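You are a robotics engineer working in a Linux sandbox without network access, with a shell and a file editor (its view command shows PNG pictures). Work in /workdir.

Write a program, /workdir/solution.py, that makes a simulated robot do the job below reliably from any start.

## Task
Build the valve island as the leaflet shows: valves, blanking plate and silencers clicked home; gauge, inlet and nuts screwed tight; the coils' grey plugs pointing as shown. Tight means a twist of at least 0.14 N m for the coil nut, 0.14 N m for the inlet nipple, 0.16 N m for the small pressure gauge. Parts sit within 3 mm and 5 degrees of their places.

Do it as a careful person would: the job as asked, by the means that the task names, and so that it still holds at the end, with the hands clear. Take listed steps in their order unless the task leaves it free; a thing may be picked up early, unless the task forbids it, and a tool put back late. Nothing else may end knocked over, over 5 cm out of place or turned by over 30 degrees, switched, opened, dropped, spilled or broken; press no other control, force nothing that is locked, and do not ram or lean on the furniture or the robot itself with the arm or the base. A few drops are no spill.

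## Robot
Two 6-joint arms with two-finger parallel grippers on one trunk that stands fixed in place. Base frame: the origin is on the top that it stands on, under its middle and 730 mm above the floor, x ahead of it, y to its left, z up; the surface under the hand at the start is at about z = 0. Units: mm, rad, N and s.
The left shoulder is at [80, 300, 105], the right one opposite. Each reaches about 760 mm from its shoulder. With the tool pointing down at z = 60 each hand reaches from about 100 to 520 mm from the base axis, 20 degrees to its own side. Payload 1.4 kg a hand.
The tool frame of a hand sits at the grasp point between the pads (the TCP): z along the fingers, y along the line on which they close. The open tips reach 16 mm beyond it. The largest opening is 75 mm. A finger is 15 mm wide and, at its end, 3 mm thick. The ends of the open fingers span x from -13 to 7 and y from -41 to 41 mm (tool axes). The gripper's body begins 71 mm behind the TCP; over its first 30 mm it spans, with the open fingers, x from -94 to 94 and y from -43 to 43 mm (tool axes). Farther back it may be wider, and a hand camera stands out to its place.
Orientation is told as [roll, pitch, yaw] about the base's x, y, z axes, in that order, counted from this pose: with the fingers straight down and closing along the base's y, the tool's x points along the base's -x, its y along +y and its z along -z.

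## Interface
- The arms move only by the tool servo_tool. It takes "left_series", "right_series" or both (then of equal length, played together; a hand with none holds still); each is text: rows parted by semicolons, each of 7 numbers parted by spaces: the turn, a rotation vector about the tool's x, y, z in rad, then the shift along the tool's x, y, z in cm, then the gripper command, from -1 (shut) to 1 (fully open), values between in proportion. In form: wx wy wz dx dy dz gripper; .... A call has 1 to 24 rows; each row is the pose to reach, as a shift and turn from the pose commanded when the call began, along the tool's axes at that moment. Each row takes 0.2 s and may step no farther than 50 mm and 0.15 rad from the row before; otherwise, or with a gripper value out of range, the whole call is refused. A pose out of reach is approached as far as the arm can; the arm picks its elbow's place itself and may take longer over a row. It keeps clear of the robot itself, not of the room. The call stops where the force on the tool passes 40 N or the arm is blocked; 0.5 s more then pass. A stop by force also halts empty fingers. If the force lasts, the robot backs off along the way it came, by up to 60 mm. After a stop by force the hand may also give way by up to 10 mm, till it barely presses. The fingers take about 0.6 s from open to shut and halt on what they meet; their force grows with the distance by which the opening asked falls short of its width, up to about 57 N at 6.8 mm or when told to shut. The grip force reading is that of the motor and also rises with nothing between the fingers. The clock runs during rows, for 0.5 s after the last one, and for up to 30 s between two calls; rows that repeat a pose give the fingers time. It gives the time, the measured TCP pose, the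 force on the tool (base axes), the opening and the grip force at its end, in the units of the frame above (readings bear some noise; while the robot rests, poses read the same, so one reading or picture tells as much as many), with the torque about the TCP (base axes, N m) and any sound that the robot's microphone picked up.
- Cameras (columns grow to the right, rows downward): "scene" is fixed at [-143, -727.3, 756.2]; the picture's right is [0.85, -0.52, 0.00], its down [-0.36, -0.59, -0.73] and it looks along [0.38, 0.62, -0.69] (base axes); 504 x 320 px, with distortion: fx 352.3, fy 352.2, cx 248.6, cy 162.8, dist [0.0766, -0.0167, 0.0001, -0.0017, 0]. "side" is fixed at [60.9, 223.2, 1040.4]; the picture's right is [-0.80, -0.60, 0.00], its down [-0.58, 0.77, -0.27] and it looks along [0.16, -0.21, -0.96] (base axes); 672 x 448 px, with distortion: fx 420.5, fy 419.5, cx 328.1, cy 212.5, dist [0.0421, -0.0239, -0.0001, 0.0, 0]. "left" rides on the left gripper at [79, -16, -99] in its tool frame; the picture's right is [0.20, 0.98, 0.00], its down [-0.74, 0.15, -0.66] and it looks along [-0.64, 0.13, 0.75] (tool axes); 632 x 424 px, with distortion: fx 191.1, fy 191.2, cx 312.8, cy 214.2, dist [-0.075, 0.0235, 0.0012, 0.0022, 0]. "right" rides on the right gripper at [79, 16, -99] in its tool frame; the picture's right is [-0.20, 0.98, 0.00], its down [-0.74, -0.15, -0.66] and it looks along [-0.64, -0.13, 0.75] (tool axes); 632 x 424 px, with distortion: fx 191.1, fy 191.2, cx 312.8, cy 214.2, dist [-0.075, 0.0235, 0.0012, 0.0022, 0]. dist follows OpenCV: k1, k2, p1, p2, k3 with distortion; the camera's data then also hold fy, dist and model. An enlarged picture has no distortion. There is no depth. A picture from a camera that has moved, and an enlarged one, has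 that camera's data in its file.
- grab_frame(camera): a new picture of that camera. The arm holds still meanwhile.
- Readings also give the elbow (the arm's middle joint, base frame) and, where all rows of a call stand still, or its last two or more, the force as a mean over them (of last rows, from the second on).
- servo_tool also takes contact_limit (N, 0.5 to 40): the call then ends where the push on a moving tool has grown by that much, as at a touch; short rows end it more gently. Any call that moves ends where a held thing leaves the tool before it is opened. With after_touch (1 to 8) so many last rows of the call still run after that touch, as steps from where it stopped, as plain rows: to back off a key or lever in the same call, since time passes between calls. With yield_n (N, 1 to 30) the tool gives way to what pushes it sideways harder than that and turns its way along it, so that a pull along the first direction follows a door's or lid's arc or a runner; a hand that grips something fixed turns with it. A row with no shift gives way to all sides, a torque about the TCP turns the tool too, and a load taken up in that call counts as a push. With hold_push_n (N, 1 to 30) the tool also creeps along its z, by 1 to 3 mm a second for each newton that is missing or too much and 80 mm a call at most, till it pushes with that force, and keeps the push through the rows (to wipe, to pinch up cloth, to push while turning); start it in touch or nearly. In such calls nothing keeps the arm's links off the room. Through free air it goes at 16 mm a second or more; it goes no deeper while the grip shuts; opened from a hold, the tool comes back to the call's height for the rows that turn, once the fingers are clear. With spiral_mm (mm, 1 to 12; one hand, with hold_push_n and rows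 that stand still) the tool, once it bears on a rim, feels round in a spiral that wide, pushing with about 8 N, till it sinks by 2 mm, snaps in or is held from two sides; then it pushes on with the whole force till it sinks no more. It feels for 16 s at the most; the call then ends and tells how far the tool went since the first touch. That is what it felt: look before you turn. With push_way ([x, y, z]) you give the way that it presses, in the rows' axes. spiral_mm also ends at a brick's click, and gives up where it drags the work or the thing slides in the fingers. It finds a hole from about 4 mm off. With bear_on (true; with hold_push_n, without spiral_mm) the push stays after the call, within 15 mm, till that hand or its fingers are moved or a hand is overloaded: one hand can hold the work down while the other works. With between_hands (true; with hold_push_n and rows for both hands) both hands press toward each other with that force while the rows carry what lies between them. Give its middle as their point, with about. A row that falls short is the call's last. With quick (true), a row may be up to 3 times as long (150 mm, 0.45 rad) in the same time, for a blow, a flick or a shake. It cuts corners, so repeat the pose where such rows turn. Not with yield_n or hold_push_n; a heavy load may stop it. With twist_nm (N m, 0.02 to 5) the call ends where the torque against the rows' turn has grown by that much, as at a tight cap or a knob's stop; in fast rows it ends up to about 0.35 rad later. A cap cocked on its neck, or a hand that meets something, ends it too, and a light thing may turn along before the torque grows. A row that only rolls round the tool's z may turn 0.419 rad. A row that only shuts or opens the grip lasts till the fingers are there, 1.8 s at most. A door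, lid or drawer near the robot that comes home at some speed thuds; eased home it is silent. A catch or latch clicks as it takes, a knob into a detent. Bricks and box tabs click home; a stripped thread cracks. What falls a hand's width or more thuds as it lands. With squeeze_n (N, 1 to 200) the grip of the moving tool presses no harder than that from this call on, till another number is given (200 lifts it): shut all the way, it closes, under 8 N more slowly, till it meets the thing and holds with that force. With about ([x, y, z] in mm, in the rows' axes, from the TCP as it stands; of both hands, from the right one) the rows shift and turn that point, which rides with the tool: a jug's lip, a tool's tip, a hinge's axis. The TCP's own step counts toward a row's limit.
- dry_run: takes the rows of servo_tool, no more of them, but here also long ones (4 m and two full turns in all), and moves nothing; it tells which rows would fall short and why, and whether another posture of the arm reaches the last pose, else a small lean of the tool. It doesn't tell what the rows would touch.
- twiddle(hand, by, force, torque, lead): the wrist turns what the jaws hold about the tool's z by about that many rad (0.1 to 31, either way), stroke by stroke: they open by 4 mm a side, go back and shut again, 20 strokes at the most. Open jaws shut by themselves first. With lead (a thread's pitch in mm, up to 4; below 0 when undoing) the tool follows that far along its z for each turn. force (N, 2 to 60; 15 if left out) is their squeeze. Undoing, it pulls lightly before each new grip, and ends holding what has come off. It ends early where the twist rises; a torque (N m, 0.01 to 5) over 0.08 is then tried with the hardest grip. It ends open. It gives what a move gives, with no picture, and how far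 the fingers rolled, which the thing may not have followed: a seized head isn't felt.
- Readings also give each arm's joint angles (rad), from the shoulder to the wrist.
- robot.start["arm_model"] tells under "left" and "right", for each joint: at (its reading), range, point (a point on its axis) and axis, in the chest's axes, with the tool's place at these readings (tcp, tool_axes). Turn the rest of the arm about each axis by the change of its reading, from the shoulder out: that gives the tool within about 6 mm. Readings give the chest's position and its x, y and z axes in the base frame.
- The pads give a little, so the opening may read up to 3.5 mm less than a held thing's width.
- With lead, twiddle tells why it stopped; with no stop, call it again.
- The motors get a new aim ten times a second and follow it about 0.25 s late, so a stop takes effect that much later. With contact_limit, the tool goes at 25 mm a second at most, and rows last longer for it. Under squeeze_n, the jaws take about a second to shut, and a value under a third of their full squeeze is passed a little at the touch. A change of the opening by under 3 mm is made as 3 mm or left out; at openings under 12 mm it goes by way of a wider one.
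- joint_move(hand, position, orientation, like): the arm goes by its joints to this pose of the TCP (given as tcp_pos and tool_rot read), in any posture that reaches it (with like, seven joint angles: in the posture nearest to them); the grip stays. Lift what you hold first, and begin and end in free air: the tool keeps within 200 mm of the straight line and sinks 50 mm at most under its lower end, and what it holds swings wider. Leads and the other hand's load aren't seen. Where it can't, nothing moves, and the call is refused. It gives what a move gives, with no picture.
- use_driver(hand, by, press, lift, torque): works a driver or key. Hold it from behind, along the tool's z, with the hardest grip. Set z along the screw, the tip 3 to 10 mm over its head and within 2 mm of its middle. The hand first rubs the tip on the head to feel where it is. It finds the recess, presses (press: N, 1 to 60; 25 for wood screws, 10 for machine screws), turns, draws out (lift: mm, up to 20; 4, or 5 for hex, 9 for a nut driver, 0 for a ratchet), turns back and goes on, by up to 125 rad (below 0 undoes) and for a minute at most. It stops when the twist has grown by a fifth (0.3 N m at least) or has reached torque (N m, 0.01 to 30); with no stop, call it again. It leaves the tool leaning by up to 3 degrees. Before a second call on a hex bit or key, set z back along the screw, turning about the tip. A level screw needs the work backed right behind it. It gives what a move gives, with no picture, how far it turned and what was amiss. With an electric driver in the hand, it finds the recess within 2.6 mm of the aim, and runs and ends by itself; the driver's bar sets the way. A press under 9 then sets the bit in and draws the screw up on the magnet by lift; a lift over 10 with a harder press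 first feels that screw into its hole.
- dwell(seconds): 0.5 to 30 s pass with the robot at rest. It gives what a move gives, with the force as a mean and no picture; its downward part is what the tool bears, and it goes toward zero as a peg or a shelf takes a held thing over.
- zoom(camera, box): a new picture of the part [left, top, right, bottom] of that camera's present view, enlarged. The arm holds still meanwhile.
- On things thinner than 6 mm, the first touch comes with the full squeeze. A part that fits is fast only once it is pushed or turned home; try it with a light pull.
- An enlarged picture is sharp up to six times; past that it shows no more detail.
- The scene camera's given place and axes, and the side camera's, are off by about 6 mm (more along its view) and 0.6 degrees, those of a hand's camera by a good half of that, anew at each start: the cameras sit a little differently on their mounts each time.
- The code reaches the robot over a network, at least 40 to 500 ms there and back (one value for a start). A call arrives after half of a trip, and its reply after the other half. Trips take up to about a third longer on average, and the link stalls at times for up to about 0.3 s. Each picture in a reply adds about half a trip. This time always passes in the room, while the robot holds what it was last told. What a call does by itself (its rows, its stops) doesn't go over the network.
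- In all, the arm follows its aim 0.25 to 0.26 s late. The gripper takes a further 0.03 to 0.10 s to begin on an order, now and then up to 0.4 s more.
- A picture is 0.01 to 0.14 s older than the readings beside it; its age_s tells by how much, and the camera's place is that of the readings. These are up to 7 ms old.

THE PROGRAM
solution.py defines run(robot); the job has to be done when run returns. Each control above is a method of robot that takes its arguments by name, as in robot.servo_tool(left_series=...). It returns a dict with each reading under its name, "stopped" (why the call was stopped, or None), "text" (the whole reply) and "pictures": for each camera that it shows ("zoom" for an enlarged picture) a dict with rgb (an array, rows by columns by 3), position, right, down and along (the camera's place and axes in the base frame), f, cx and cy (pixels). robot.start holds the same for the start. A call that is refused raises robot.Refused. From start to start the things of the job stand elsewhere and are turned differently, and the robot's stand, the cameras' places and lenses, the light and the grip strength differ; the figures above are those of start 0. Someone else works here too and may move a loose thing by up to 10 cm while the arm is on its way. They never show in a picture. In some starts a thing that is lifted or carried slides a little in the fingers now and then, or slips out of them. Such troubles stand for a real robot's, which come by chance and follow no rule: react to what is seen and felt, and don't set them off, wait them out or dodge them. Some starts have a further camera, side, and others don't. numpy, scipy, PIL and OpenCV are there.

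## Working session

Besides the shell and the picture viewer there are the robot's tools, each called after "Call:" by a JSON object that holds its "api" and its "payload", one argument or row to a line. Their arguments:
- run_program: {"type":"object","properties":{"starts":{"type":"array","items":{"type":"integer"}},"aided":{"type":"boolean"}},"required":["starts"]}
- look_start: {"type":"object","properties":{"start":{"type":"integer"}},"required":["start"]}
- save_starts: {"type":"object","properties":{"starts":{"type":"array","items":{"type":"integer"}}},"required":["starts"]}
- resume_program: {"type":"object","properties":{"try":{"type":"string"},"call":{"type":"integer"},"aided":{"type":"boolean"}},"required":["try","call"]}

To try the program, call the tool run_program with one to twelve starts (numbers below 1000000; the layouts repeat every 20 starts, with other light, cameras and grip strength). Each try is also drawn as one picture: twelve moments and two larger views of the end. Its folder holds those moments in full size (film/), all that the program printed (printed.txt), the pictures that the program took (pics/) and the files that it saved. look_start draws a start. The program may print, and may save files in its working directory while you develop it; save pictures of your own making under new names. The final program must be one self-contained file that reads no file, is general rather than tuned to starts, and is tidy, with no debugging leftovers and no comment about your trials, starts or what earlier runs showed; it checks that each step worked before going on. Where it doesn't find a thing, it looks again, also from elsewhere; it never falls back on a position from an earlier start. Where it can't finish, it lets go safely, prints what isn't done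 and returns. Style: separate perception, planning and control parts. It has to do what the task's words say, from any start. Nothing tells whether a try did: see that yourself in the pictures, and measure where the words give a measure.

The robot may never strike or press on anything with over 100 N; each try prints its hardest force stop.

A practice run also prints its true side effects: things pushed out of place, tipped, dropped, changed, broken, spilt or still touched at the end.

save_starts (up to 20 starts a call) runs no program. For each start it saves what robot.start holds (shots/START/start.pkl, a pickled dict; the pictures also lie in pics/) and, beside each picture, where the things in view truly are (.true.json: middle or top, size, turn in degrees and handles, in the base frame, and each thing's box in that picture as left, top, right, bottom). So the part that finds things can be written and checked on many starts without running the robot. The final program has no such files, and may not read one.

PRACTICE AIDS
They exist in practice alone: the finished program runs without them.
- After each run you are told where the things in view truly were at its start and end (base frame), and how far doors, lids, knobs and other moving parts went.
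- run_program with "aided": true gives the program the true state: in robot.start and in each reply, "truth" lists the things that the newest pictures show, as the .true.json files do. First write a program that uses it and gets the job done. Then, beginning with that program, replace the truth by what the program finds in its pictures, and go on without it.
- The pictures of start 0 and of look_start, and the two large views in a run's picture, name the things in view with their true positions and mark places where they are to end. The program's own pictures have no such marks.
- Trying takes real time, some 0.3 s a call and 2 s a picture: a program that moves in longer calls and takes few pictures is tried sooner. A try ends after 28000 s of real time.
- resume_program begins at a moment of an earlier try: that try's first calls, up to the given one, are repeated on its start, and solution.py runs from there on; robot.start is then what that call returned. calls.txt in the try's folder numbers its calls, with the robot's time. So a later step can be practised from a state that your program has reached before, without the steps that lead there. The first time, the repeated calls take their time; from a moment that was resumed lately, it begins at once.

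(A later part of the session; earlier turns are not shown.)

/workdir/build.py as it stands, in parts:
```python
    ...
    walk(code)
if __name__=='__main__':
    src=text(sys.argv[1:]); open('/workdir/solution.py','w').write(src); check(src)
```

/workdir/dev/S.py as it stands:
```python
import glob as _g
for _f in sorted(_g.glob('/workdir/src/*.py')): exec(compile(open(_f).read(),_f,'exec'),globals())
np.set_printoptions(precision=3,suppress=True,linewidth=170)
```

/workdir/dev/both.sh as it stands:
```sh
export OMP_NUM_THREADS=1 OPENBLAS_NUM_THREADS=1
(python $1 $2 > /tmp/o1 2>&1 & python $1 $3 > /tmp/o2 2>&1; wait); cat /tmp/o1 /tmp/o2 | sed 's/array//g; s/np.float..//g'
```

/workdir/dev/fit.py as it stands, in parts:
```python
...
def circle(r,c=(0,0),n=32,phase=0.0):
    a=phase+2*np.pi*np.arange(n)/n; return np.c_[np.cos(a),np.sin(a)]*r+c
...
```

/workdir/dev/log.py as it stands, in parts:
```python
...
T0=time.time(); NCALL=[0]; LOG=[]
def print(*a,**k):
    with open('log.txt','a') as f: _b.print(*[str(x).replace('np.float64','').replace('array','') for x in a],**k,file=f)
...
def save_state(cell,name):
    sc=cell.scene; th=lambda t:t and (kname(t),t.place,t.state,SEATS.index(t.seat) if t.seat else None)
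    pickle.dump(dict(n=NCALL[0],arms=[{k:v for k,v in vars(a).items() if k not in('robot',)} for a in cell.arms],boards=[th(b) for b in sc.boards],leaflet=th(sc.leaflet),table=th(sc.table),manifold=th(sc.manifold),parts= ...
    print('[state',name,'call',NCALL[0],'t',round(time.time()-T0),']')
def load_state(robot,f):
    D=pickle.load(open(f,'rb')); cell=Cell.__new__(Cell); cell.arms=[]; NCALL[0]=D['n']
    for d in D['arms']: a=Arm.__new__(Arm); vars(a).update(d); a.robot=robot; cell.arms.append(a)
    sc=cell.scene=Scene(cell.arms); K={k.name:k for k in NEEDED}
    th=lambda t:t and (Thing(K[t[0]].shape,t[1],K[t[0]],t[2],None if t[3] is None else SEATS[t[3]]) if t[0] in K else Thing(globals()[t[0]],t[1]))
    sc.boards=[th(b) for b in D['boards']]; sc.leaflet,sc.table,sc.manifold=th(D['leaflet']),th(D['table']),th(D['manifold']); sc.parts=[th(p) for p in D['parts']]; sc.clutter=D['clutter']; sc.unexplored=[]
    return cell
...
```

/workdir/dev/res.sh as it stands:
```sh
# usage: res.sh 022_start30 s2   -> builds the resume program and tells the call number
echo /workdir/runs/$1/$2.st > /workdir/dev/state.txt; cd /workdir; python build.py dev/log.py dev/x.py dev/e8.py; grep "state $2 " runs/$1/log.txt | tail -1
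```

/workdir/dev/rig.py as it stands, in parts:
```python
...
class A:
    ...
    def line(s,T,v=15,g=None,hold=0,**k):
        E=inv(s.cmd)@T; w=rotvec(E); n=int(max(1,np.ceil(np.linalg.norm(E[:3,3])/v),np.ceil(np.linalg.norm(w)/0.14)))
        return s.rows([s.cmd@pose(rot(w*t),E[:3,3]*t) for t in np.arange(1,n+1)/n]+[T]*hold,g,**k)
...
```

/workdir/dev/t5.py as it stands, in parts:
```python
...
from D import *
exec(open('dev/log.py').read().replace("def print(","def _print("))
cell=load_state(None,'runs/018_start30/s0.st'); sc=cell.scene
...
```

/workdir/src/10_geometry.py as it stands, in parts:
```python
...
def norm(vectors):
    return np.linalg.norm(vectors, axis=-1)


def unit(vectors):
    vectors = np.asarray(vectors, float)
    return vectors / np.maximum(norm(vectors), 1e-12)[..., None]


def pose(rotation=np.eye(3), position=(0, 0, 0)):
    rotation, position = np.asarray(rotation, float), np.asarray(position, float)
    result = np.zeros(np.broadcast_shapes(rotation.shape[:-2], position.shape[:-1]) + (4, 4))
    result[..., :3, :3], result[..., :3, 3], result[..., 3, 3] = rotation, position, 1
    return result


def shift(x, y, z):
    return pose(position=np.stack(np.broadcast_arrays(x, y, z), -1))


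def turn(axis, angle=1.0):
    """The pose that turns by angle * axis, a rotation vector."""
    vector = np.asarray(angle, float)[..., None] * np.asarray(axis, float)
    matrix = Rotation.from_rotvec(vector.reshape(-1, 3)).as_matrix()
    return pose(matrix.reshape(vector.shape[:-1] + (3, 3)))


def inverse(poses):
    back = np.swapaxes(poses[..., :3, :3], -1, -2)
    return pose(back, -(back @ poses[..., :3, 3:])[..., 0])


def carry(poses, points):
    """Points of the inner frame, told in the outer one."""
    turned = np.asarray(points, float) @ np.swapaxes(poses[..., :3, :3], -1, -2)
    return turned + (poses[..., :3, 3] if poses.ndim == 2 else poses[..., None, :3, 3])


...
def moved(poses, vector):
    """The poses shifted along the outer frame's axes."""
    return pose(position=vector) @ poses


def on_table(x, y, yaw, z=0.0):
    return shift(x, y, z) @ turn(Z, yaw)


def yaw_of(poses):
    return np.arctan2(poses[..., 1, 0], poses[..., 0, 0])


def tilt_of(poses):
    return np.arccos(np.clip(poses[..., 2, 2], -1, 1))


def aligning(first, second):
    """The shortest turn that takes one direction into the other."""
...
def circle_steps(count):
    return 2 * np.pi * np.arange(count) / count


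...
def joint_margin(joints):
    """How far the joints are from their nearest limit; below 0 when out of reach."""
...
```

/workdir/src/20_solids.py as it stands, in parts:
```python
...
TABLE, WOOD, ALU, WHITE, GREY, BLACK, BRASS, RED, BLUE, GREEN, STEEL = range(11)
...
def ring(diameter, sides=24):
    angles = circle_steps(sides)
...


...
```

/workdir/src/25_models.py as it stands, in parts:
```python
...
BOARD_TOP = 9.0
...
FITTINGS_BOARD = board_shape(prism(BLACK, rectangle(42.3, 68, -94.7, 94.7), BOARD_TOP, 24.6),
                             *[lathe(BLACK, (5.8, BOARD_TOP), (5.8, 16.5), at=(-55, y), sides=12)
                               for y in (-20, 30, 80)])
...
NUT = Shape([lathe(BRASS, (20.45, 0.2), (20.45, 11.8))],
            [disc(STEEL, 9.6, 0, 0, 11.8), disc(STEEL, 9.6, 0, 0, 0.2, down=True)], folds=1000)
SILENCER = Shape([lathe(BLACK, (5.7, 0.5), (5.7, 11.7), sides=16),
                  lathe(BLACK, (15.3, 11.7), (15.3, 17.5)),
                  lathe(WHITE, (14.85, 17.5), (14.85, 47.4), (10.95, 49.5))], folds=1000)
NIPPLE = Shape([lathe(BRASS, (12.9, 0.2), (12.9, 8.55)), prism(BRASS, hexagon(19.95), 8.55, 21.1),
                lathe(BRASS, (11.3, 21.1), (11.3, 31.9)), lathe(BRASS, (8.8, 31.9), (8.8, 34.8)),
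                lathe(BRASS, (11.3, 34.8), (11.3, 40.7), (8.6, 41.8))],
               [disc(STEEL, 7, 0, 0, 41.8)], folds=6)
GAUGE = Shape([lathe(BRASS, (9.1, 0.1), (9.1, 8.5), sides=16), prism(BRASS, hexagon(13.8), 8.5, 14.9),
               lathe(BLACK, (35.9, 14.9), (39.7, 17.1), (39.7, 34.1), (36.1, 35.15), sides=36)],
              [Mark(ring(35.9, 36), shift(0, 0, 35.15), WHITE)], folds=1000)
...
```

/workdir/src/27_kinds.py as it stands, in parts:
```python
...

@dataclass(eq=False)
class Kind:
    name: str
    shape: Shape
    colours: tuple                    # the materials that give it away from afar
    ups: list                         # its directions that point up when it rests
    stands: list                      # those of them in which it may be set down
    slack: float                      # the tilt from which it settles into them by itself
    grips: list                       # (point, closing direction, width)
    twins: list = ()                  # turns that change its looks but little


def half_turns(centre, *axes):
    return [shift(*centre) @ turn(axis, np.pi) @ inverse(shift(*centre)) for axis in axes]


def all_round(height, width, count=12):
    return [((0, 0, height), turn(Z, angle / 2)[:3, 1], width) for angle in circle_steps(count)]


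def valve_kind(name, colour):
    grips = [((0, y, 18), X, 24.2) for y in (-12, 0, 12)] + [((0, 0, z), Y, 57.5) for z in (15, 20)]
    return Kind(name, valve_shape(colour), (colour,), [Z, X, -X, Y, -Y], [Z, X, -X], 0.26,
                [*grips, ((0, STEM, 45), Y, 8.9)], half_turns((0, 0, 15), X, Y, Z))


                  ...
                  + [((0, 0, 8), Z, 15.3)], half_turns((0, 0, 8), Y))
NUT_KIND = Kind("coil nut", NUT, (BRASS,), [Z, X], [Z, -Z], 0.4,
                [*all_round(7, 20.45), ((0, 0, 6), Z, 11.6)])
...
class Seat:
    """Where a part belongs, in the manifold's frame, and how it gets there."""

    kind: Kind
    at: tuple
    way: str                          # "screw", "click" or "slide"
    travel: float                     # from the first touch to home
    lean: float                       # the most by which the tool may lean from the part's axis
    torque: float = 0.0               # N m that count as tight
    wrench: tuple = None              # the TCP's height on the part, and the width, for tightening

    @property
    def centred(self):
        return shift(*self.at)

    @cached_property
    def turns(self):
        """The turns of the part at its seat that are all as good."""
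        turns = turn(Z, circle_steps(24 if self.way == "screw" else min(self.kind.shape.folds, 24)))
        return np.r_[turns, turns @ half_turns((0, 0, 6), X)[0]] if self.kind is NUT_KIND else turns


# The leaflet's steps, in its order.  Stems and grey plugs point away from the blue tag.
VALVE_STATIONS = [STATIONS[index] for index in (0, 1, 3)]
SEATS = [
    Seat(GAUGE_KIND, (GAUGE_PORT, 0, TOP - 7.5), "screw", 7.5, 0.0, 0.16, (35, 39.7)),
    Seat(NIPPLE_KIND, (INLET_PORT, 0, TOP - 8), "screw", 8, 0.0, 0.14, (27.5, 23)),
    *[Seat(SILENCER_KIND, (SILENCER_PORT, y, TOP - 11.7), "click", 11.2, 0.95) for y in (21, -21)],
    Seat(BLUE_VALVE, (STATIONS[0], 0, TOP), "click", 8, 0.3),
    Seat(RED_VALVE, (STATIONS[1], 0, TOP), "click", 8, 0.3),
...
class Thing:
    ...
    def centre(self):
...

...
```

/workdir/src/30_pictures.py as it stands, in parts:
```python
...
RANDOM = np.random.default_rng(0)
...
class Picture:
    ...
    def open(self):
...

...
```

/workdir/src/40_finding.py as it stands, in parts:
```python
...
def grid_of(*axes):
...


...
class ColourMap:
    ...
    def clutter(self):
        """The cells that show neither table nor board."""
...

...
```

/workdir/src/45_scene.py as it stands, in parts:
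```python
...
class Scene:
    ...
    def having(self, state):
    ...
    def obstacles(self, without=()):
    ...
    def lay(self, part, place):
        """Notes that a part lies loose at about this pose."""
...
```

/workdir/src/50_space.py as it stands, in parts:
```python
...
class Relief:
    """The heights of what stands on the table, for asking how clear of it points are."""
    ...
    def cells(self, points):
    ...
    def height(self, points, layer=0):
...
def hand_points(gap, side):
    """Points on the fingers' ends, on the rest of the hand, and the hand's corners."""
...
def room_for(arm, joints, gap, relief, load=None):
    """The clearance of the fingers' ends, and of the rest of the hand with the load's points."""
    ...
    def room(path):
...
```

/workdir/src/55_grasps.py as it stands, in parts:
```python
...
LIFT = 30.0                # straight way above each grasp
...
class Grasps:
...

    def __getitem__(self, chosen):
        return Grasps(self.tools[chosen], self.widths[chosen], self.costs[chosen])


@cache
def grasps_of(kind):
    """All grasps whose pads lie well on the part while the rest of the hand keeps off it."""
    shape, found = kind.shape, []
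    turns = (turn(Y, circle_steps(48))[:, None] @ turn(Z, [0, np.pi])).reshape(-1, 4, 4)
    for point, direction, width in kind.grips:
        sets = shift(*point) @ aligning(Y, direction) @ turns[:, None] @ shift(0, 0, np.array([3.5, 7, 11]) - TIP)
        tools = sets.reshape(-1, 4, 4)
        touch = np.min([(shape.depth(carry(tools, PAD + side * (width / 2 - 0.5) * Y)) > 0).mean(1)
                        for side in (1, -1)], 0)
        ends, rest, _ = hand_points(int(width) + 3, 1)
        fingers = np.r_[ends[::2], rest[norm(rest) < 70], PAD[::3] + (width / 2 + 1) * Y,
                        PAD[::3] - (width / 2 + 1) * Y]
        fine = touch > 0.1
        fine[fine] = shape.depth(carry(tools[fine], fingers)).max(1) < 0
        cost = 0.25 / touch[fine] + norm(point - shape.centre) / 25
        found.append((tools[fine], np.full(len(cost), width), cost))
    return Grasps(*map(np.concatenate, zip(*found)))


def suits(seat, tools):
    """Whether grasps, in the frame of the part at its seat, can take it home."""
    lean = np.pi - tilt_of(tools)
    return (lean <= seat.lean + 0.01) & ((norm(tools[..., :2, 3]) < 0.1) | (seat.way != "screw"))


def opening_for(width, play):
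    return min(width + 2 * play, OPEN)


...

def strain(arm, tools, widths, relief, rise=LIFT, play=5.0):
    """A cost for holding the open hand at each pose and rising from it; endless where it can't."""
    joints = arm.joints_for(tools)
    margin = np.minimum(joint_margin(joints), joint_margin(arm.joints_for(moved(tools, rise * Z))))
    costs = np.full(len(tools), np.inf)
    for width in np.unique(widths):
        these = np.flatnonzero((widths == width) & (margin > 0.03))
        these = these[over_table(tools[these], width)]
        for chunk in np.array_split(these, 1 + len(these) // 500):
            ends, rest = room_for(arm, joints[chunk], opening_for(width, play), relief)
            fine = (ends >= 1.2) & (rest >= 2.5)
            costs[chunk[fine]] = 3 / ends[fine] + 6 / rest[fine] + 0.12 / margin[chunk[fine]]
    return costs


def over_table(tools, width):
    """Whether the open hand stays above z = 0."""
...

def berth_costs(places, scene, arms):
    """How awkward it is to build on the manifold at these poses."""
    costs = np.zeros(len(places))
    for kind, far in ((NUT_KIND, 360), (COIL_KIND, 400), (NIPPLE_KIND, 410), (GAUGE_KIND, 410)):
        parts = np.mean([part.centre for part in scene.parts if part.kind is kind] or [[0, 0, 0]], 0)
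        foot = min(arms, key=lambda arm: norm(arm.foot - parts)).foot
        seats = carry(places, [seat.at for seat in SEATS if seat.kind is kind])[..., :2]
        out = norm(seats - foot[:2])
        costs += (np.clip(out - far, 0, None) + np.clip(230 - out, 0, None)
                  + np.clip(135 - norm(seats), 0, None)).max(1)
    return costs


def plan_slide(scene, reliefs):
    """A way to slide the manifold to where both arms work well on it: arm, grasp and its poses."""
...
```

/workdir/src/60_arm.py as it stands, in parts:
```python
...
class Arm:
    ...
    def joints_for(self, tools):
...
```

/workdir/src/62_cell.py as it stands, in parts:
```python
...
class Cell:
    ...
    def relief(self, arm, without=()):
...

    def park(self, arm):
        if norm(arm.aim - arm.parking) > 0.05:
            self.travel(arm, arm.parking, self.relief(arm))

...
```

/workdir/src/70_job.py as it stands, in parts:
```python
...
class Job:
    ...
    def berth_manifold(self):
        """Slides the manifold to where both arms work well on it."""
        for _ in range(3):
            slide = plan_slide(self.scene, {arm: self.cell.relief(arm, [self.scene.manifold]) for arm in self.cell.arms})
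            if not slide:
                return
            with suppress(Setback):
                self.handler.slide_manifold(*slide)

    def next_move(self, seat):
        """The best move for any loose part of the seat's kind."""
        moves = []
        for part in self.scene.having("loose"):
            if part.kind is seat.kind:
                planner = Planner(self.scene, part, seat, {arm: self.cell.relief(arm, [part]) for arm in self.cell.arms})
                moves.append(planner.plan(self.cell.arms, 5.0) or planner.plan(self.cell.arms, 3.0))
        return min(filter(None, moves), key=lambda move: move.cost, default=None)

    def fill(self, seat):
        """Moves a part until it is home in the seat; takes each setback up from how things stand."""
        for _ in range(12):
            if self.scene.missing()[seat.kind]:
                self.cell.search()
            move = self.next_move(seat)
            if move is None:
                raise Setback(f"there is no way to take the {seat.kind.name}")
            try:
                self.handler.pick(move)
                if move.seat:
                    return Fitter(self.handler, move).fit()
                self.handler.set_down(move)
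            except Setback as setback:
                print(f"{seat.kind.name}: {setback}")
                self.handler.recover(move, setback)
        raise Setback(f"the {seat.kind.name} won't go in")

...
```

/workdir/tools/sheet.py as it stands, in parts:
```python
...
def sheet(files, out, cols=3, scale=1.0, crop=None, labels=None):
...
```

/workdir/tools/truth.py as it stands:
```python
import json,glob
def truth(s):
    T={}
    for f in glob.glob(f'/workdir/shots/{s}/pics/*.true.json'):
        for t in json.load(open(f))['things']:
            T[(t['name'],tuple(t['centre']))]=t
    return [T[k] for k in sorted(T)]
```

View /tmp/a.png

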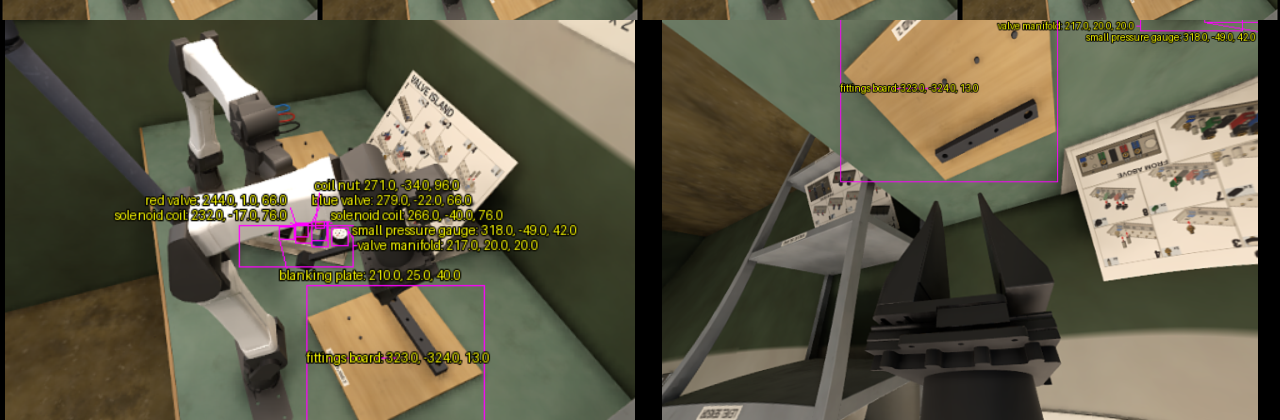

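View /tmp/b.png

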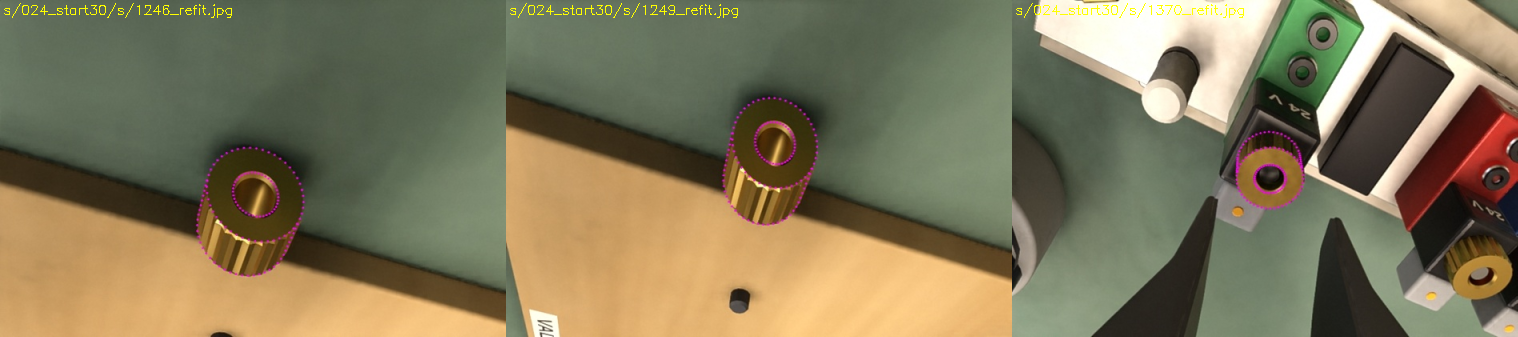

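```bash
cd /workdir; cat > dev/pt.py <<'E'
"""offline planner test on saved states"""
import sys; sys.path[:0]=['dev']
from D import *
exec(open('dev/log.py').read().replace("def print(","def _print("))
def state(f):
    cell=load_state(None,sorted(glob.glob(f'runs/*_start{f}/a.st'))[-1]); sc=cell.scene
    for p in sc.parts: sc.lay(p,p.place)
    return cell
def berth(cell):
    sc=cell.scene; out=''
    for k in range(3):
        pl=plan_slide(sc,{a:cell.relief(a,[sc.manifold]) for a in cell.arms})
        if not pl: break
        sc.manifold.place=pl[2][-1]; out+=pl[0].hand[0]
    return out
if __name__=='__main__':
  for f in sys.argv[1:]:
    cell=state(f); sc=cell.scene; t0=time.time(); J=Job(cell); out=berth(cell)
    print(f,int(f)%20,out,sc.manifold.place[:2,3].round(),round(np.degrees(yaw_of(sc.manifold.place))),berth_costs(sc.manifold.place[None],sc,cell.arms).round(),end=' '); out=[]
    for seat in SEATS:
        o=seat.kind.name.split()[-1][:4]+':'; ok=False
        if not [p for p in sc.having('loose') if p.kind is seat.kind]: out.append(o+'MISSING'); continue
        for k in range(6):
            m=J.next_move(seat)
            if not m: o+='NONE'; break
            o+='%s%s%.0f'%('' if m.part.kind is seat.kind else '*',m.arm.hand[0].upper() if m.seat else m.arm.hand[0],m.cost); sc.lay(m.part,m.rest)
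            if m.seat: ok=True; break
        else: o+='FAIL'
        part=m.part if ok else [p for p in sc.having('loose') if p.kind is seat.kind][0]
        if not ok: save_state(cell,f'/tmp/f_{f}_{SEATS.index(seat)}')
        part.place=sc.manifold.place@seat.centred; part.state='fitted'; part.seat=seat
        if not ok or len(o)>13: out.append(o)
    print(' '.join(out),'t%.0f'%(time.time()-t0))
E
bash dev/both.sh dev/pt.py "28 29 30" "31 52 33" | grep -v "^\[state" | sed 's/\[state[^]]*\]//g'
```

```text
28 8 l [215. -20.] -39 [1.] 
nipp:NONE sile:NONE t20
29 9 l [245.  -5.] -26 [0.] 
nipp:r35r32r32r32r32r32FAIL sile:NONE t9
30 10 r [215.  25.] 148 [0.]  t9
31 11 r [245. -50.] 7 [0.]  t18
52 12 r [230.  25.] 157 [0.] 
nipp:NONE coil:l31l30l8L3 t9
33 13 r [245. -50.] -177 [58.] 
nipp:NONE sile:r24r24r24r24r24r24FAIL t9
```

```bash
cd /workdir && cat > dev/top.py <<'E'
import sys; sys.path[:0]=['dev']
from pt import *
def top(cell,part=None,box=(-40,620,-640,640)):
    sc=cell.scene; R=Relief(sc.obstacles()); H=R.layers[0].reshape(R.SIZE); im=cv2.applyColorMap((np.sqrt(H.clip(0,120)/120)*255).astype(np.uint8),cv2.COLORMAP_VIRIDIS)
    for c in sc.clutter: cv2.circle(im,tuple(R.cells(c)[::-1].tolist()),0,(0,0,255),1)
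    for a in cell.arms: cv2.circle(im,tuple(R.cells(a.foot)[::-1].tolist()),int(440/1.5),(200,200,200),1)
    for p in ([part] if part else []):
        cv2.circle(im,tuple(R.cells(p.centre)[::-1].tolist()),22,(0,0,255),1); cv2.line(im,tuple(R.cells(p.centre)[::-1].tolist()),tuple(R.cells(p.centre+50*p.place[:3,2])[::-1].tolist()),(255,255,255),1)
    (x0,y0),(x1,y1)=R.cells(np.array([[box[0],box[2]],[box[1],box[3]]])); return np.ascontiguousarray(im[x0:x1,y0:y1][::-1,::-1])
if __name__=='__main__':
    ims=[]; L=[]
    for f in sys.argv[1:]:
        cell=load_state(None,f); seat=SEATS[int(f[:-3].split('_')[-1])]; p=[p for p in cell.scene.having('loose') if p.kind is seat.kind][0]
        ims.append(top(cell,p,(60,600,-640,100) if p.centre[1]<0 else (60,600,-100,640))); L.append(f[5:]+' tilt %.0f z %.0f'%(np.degrees(tilt_of(p.place)),p.centre[2]))
    sheet(ims,'/tmp/a.png',3,1.0,labels=L)
E
python dev/top.py /tmp/f_*.st
```

```text
(no output)
```

View /tmp/a.png

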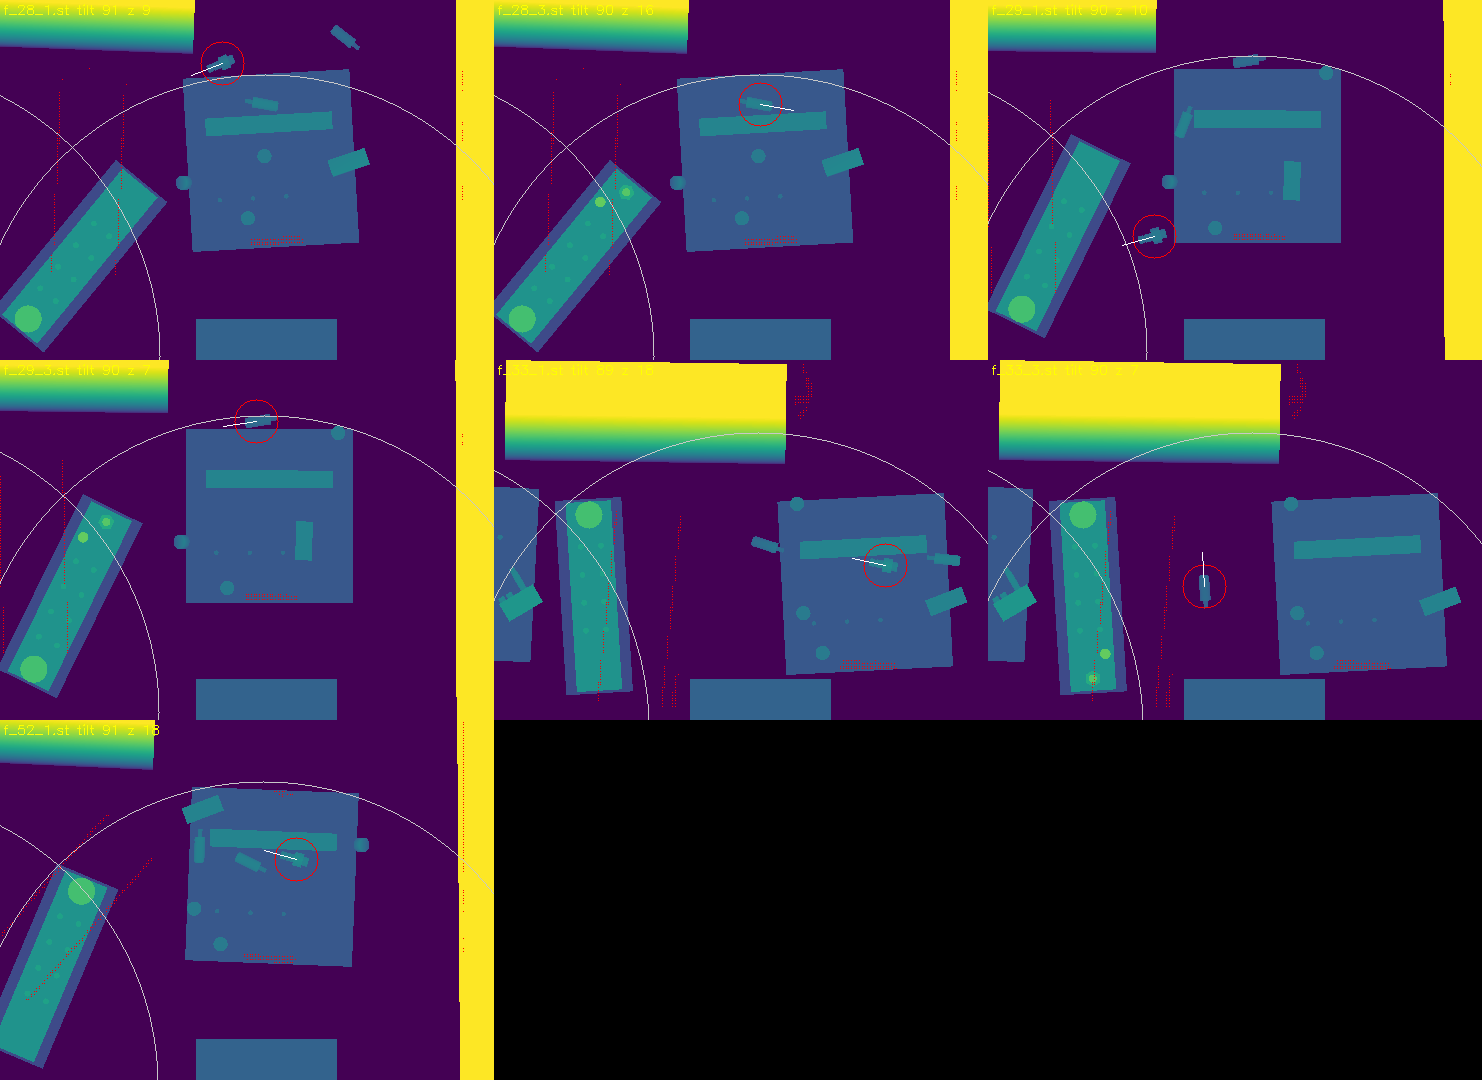

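```bash
cd /workdir && python - <<'E'
p='src/27_kinds.py'; s=open(p).read()
s=s.replace('''    twins: list = ()                  # turns that change its looks but little
''','''    twins: list = ()                  # turns that change its looks but little
    flips: list = ()                  # turns, other than about z, that change nothing

    @cached_property
    def turns(self):
        """All turns that change nothing."""
        turns = turn(Z, circle_steps(min(self.shape.folds, 24)))
        return np.concatenate([turns, *[turns @ flip for flip in self.flips]])
''')
s=s[:s.index("def all_round")]+s[s.index("def valve_kind"):]
old=s[s.index("NUT_KIND ="):s.index("@dataclass(eq=False)\nclass Seat")]
new='''NUT_KIND = Kind("coil nut", NUT, (BRASS,), [Z, X], [Z], 0.4, [((0, 0, 7), Y, 20.45), ((0, 0, 6), Z, 11.6)],
                flips=half_turns((0, 0, 6), X))
SILENCER_KIND = Kind("silencer", SILENCER, (WHITE,), [X], [X], 0.0,
                     [((0, 0, 30), Y, 14.85), ((0, 0, 39), Y, 14.85), ((0, 0, 25), Z, 49)])
NIPPLE_KIND = Kind("inlet nipple", NIPPLE, (BRASS,), [Y, Z], [Z, Y], 0.0,
                   [*[((0, 0, 29), way, 11.3) for way in turn(Z, circle_steps(24)[:4])[:, :3, 0]],
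                    ((0, 0, 37), X, 11.3), ((0, 0, 15), Y, 19.95), ((0, 0, 15), X, 23), ((0, 0, 21), Z, 41.6)],
                   [*half_turns((0, 0, 17), X), turn(Z, np.pi / 6)])
GAUGE_LEANING = unit([0.73, 0, 0.68])
GAUGE_KIND = Kind("gauge", GAUGE, (WHITE, BLACK), [Z, GAUGE_LEANING, X, -Z], [GAUGE_LEANING, X], 0.13,
                  [((0, 0, 26), Y, 39.7), ((0, 0, 17.6), Z, 35.05)])


'''
s=s.replace(old,new)
old=s[s.index("\n    @cached_property\n    def turns(self):\n        \"\"\"The turns of the part at"):s.index("\n\n# The leaflet's steps")]
s=s.replace(old,"")
open(p,'w').write(s)

p='src/55_grasps.py'; s=open(p).read()
old=s[s.index("\n    def __getitem__"):s.index("\n\n@cache\ndef grasps_of")]
s=s.replace(old,"")
s=s.replace("fine = touch > 0.1","fine = touch > 0.07")
old=s[s.index("def suits("):s.index("def opening_for")]
s=s.replace(old,"")
old=s[s.index("def strain("):s.index("def berth_costs")]
new='''def over_table(tools, widths):
    """Whether the open hand stays above z = 0."""
    fine = np.zeros(len(tools), bool)
    for width in np.unique(widths):
        corners, these = hand_points(int(width) + 10, 1)[2], widths == width
        heights = tools[these, 2, :3] @ corners.T + tools[these, 2, 3:]
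        fine[these] = (heights > np.where(corners[:, 2] > -14, 1.2, 2.5)).all(1)
    return fine


def strain(arm, tools, widths, relief, rise=LIFT, play=5.0):
    """A cost for holding the open hand at each pose and rising from it; endless where it can't."""
    costs = np.full(len(tools), np.inf)
    near = np.flatnonzero(over_table(tools, widths) & (norm(tools[:, :3, 3] - arm.foot) < 700))
    joints = arm.joints_for(tools[near])
    margin = np.minimum(joint_margin(joints), joint_margin(arm.joints_for(moved(tools[near], rise * Z))))
    for width in np.unique(widths):
        these = np.flatnonzero((widths[near] == width) & (margin > 0.03))
        for chunk in np.array_split(these, 1 + len(these) // 500):
            ends, rest = room_for(arm, joints[chunk], opening_for(width, play), relief)
            fine = (ends >= 1.2) & (rest >= 2.5)
            costs[near[chunk[fine]]] = 3 / ends[fine] + 6 / rest[fine] + 0.12 / margin[chunk[fine]]
    return costs + 3 * np.abs(tools[:, 2, 1])


def grounded(shape, place):
    return moved(place, -carry(place, shape.corners)[:, 2].min() * Z)


@cache
def holds_of(kind):
    """The ways to hold a kind that stands at the origin, or is tipped and will settle there.

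    For each: the grasp's index, the stance's index, the tip, the held pose and the settled one."""
    shape, grasps, rows = kind.shape, grasps_of(kind), []
    for stance, up in enumerate(kind.stands):
        rest = grounded(shape, aligning(up, Z) @ inverse(shift(*shape.centre)))
        corners, left = carry(rest, shape.corners), np.ones(len(grasps.tools), bool)
        tips = [(0.0, X), *product((kind.slack / 2, kind.slack), (X, -X, Y, -Y))]
        for (tip, way), twin in product(tips, kind.turns):
            edge = pose(position=way * (corners[corners[:, 2] < 1] @ way).max())
            held = grounded(shape, edge @ turn(np.cross(Z, way), tip) @ inverse(edge) @ rest @ twin)
            tools = held @ grasps.tools
            fine = left & (np.abs(tools[:, 2, 1]) < 0.06 + tip) & over_table(tools, grasps.widths)
            rows += [(index, stance, tip, held, rest @ twin) for index in np.flatnonzero(fine)]
            left &= ~fine
    return [np.array(column) for column in zip(*rows)]


def free_spots(scene, relief, arms, radius):
    """Level, empty places: some within easy reach of each arm, some that both can reach."""
    spots = grid_of(np.arange(150, 440, 15.0), np.arange(-480, 481, 15.0), [0.0]).reshape(-1, 3)
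    spots[:, 2] = relief.height(spots)
    rim = spots[:, None] + np.c_[ring(2 * radius + 12, 12), np.zeros(12)]
    spots = spots[(relief.height(spots, -1) <= BOARD_TOP + 1) & (np.abs(relief.height(rim) - spots[:, 2:]).max(1) < 1)]
    if len(scene.clutter):
        spots = spots[cKDTree(scene.clutter[:, :2]).query(spots[:, :2], [4])[0][:, 0] > radius + 10]
    rim = spots[:, None] + np.c_[np.r_[ring(130, 12), ring(220, 16)], np.zeros(28)]
    crowd, chosen = (relief.height(rim, 6) > 25).mean(1), []
    outs = np.array([norm(spots - arm.foot) for arm in arms])
    for out in (*outs, outs.max(0)):
        count = len(chosen) + 4
        for spot in spots[np.argsort(3 * crowd + np.abs(out - 320) / 100)]:
            if len(chosen) < count and all(norm(spot - other) > 55 for other in chosen):
                chosen.append(spot)
    return np.reshape(chosen, (-1, 3))


@dataclass
class Move:
    """One pick and put."""

    arm: object
    part: Thing
    grasp: np.ndarray
    width: float
    play: float                       # between each open finger and the part
    goal: np.ndarray                  # the part's pose as the fingers open
    rest: np.ndarray                  # its pose afterwards
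    seat: Seat                        # None where it is only set down
    cost: float
    origin: np.ndarray = None         # its pose before


class Planner:
    """Plans backward for one kind: what each grasp leads to, for each arm, and at what cost."""

    def __init__(self, scene, kind, reliefs):
        self.scene, self.kind, self.reliefs = scene, kind, reliefs
        self.grasps = grasps_of(kind)
        self.costs = {arm: np.full(len(self.grasps.tools), np.inf) for arm in reliefs}
        self.puts = {arm: {} for arm in reliefs}

    def offer(self, arm, indices, costs, goals, rests, seat=None):
        """Keeps for each grasp the cheapest way to put the part."""
        costs = costs + self.grasps.costs[indices]
        order = np.argsort(costs)
        for best in order[np.unique(indices[order], return_index=True)[1]]:
            if costs[best] < self.costs[arm][indices[best]]:
                self.costs[arm][indices[best]] = costs[best]
                self.puts[arm][indices[best]] = goals[best], rests[best], seat

    def add_seat(self, seat):
        """Offers the seat to the grasps that suit it; a thread needs the round grip, on its axis."""
        tools, widths = self.kind.turns[:, None] @ self.grasps.tools, self.grasps.widths
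        leans, screwed = np.pi - tilt_of(tools), seat.way == "screw"
        coaxial = (norm(tools[..., :2, 3]) < 0.1) & (widths == widths[0])
        ways, indices = np.nonzero((leans <= seat.lean + 0.01) & (coaxial | (not screwed)))
        goals = self.scene.manifold.place @ seat.centred @ self.kind.turns[ways]
        tools = goals @ self.grasps.tools[indices]
        for arm, relief in self.reliefs.items():
            rolled = np.nan_to_num(arm.joints_for(tools)[:, 5] + 0.8).clip(0)
            costs = (strain(arm, tools, widths[indices], relief, seat.travel + 8, 3.5)
                     + 1.5 * leans[ways, indices] * (seat.lean < 0.5) + 0.4 * rolled * screwed)
            self.offer(arm, indices, costs, goals, goals, seat)

    @cached_property
    def stagings(self):
        """Every hold at every free spot and heading: grasp, rest's number, tip, poses and strains."""
        indices, stances, tips, held, settled = holds_of(self.kind)
        spots = free_spots(self.scene, next(iter(self.reliefs.values())), self.reliefs, self.kind.shape.radius)
        spot, heading, hold = np.indices((len(spots), 12, len(indices))).reshape(3, -1)
        onto = on_table(*spots[spot, :2].T, circle_steps(12)[heading], spots[spot, 2])
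        alike = (np.abs(settled[hold, 2, 2]) > 0.99) & (self.kind.shape.folds > 2)
        numbers = (spot * 12 + heading * ~alike) * len(self.kind.stands) + stances[hold]
        tools = onto @ (held @ self.grasps.tools[indices])[hold]
        strains = {arm: strain(arm, tools, self.grasps.widths[indices[hold]], relief)
                   + 0.7 * (np.pi - tilt_of(tools)) for arm, relief in self.reliefs.items()}
        fine = np.isfinite(np.min(list(strains.values()), 0))
        onto, hold = onto[fine], hold[fine]
        return (indices[hold], numbers[fine], tips[hold], onto @ held[hold], onto @ settled[hold],
                {arm: costs[fine] for arm, costs in strains.items()})

    def add_staging(self, at_most=np.inf):
        """Offers to set the part down, at the cost of the best way on from there."""
        indices, numbers, tips, goals, rests, strains = self.stagings
        onward = np.full(numbers.max(initial=0) + 1, at_most)
        for arm, costs in strains.items():
            np.minimum.at(onward, numbers, np.where(tips, np.inf, costs + self.costs[arm][indices]))
        for arm, costs in strains.items():
            self.offer(arm, indices, 2 + costs + 8 * tips + onward[numbers], goals, rests)

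    def moves(self, part, reliefs, chance):
        """For each arm and opening, the best move that begins with the part as it lies."""
        for (arm, relief), play in product(reliefs.items(), (5.0, 2.5)):
            usable = np.isfinite(self.costs[arm]) & np.ones((len(self.kind.turns), 1), bool)
            ways, indices = np.nonzero(usable)
            grasps, widths = self.kind.turns[ways] @ self.grasps.tools[indices], self.grasps.widths[indices]
            totals = (self.costs[arm][indices] + chance * RANDOM.random(len(ways)) + 15 / play - 3
                      + strain(arm, part.place @ grasps, widths, relief, play=play))
            if np.isfinite(totals).any():
                best = totals.argmin()
                *places, seat = self.puts[arm][indices[best]]
                yield Move(arm, part, grasps[best], widths[best], play,
                           *(places @ inverse(self.kind.turns[ways[best]])), seat, totals[best])


def cheapest(moves):
    return min(moves, key=lambda move: move.cost, default=None)


def plan_move(scene, seat, reliefs_without, chance):
    """The next move toward filling the seat; where no part can be taken, one that makes room."""
    reliefs, planner = reliefs_without(None), Planner(scene, seat.kind, reliefs_without(None))
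    parts = {part: reliefs_without(part) for part in scene.having("loose") if part.kind is seat.kind}
    planner.add_seat(seat)
    for stages in range(4):
        move = cheapest(move for part, own in parts.items() for move in planner.moves(part, own, chance))
        if move and move.cost < 9 + 7 * stages:
            return move
        planner.add_staging()
    if move:
        return move
    for part in parts:
        for other in sorted(scene.having("loose"), key=lambda other: norm(other.centre - part.centre))[1:]:
            if norm(other.centre - part.centre) < 110:
                planner = Planner(scene, other.kind, reliefs)
                planner.add_staging(0.0)
                move = cheapest(planner.moves(other, reliefs_without(other), chance))
                if move:
                    return move
    return None


'''
s=s.replace(old,new)
s=s.replace("reliefs, planner = reliefs_without(None), Planner(scene, seat.kind, reliefs_without(None))","reliefs = reliefs_without(None)\n    planner = Planner(scene, seat.kind, reliefs)")
open(p,'w').write(s)

p='src/70_job.py'; s=open(p).read()
old=s[s.index("    def next_move"):s.index("    def fill")]
s=s.replace(old,'''    def next_move(self, seat, setbacks=0):
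        return plan_move(self.scene, seat, self.cell.reliefs_without, 0.1 + setbacks)

''')
s=s.replace("{arm: self.cell.relief(arm, [self.scene.manifold]) for arm in self.cell.arms}","self.cell.reliefs_without(self.scene.manifold)")
open(p,'w').write(s)
p='src/62_cell.py'; s=open(p).read()
s=s.replace('''    def park(self''','''    def reliefs_without(self, thing):
        return {arm: self.relief(arm, [thing]) for arm in self.arms}

    def park(self''')
open(p,'w').write(s)
E
rm /tmp/f_*; bash dev/both.sh dev/pt.py "28 29 30" "31 52 33" | grep -v "^\[state" | sed 's/\[state[^]]*\]//g'
```

```text
28 8 l [215. -20.] -39 [1.]  t67
29 9 l [245.  -5.] -26 [0.]  t43
30 10 r [215.  25.] 148 [0.]  t31
31 11 r [245. -50.] 7 [0.]  t43
52 12 r [230.  25.] 157 [0.] 
nipp:*r7*r7NONE t70
33 13 r [245. -50.] -177 [58.] 
nipp:*r6*r5NONE sile:*r6*r5NONE t34
```

```bash
cd /workdir && cat > dev/t6.py <<'E'
import sys; sys.path[:0]=['dev']
from pt import *
for f in sys.argv[1:]:
    cell=load_state(None,f); sc=cell.scene; seat=SEATS[int(f[:-3].split('_')[-1])]; B=[b for b in sc.boards if b.shape is FITTINGS_BOARD][0]
    pl=Planner(sc,seat.kind,cell.reliefs_without(None)); pl.add_seat(seat); n=lambda:[int(np.isfinite(pl.costs[a]).sum()) for a in cell.arms]; o=[n()]
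    for k in range(3): pl.add_staging(); o.append(n())
    print(f,'usable',o,len(pl.grasps.tools),'widths',np.unique(pl.grasps.widths[np.isfinite(pl.costs[cell.arms[1]])]))
    for p in sc.having('loose'):
        if p.kind is seat.kind:
            L=inverse(B.place)@p.place; print('  board frame',L[:3,3],L[:3,2],'x range',carry(L,p.shape.corners)[:,0].min(),carry(L,p.shape.corners)[:,0].max())
            g=pl.grasps; T=(p.place@p.kind.turns[:,None]@g.tools).reshape(-1,4,4); W=np.tile(g.widths,len(p.kind.turns))
            for a,R in cell.reliefs_without(p).items(): print('  ',a.hand,[dict(Counter(W[np.isfinite(strain(a,T,W,R,play=pl_))].tolist())) for pl_ in (5,2.5,1.5)])
E
python dev/t6.py /tmp/f_*.st
```

```text
/tmp/f_33_1.st usable [[22, 22], [372, 372], [726, 732], [732, 732]] 1392 widths [11.3  19.95 23.   41.6 ]
  board frame [ 22.54 -49.13  17.69] [0.24 0.97 0.02] x range 14.906615161259698 37.861088449612076
   left [{}, {}, {}]
   right [{}, {}, {}]
/tmp/f_33_3.st usable [[154, 154], [154, 154], [154, 154], [154, 154]] 864 widths [14.85]
  board frame [ 56.03 119.34  12.84] [ 0.35  0.93 -0.12] x range 53.03542521428451 79.78639501089677
   left [{}, {}, {}]
   right [{14.85: 108}, {14.85: 108}, {14.85: 108}]
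/tmp/f_52_1.st usable [[22, 18], [372, 372], [732, 732], [732, 732]] 1392 widths [11.3  19.95 23.   41.6 ]
  board frame [ 23.66 -52.91  18.26] [ 0.24  0.97 -0.02] x range 15.93966857678786 38.74271191485578
   left [{}, {}, {}]
   right [{}, {}, {}]
```

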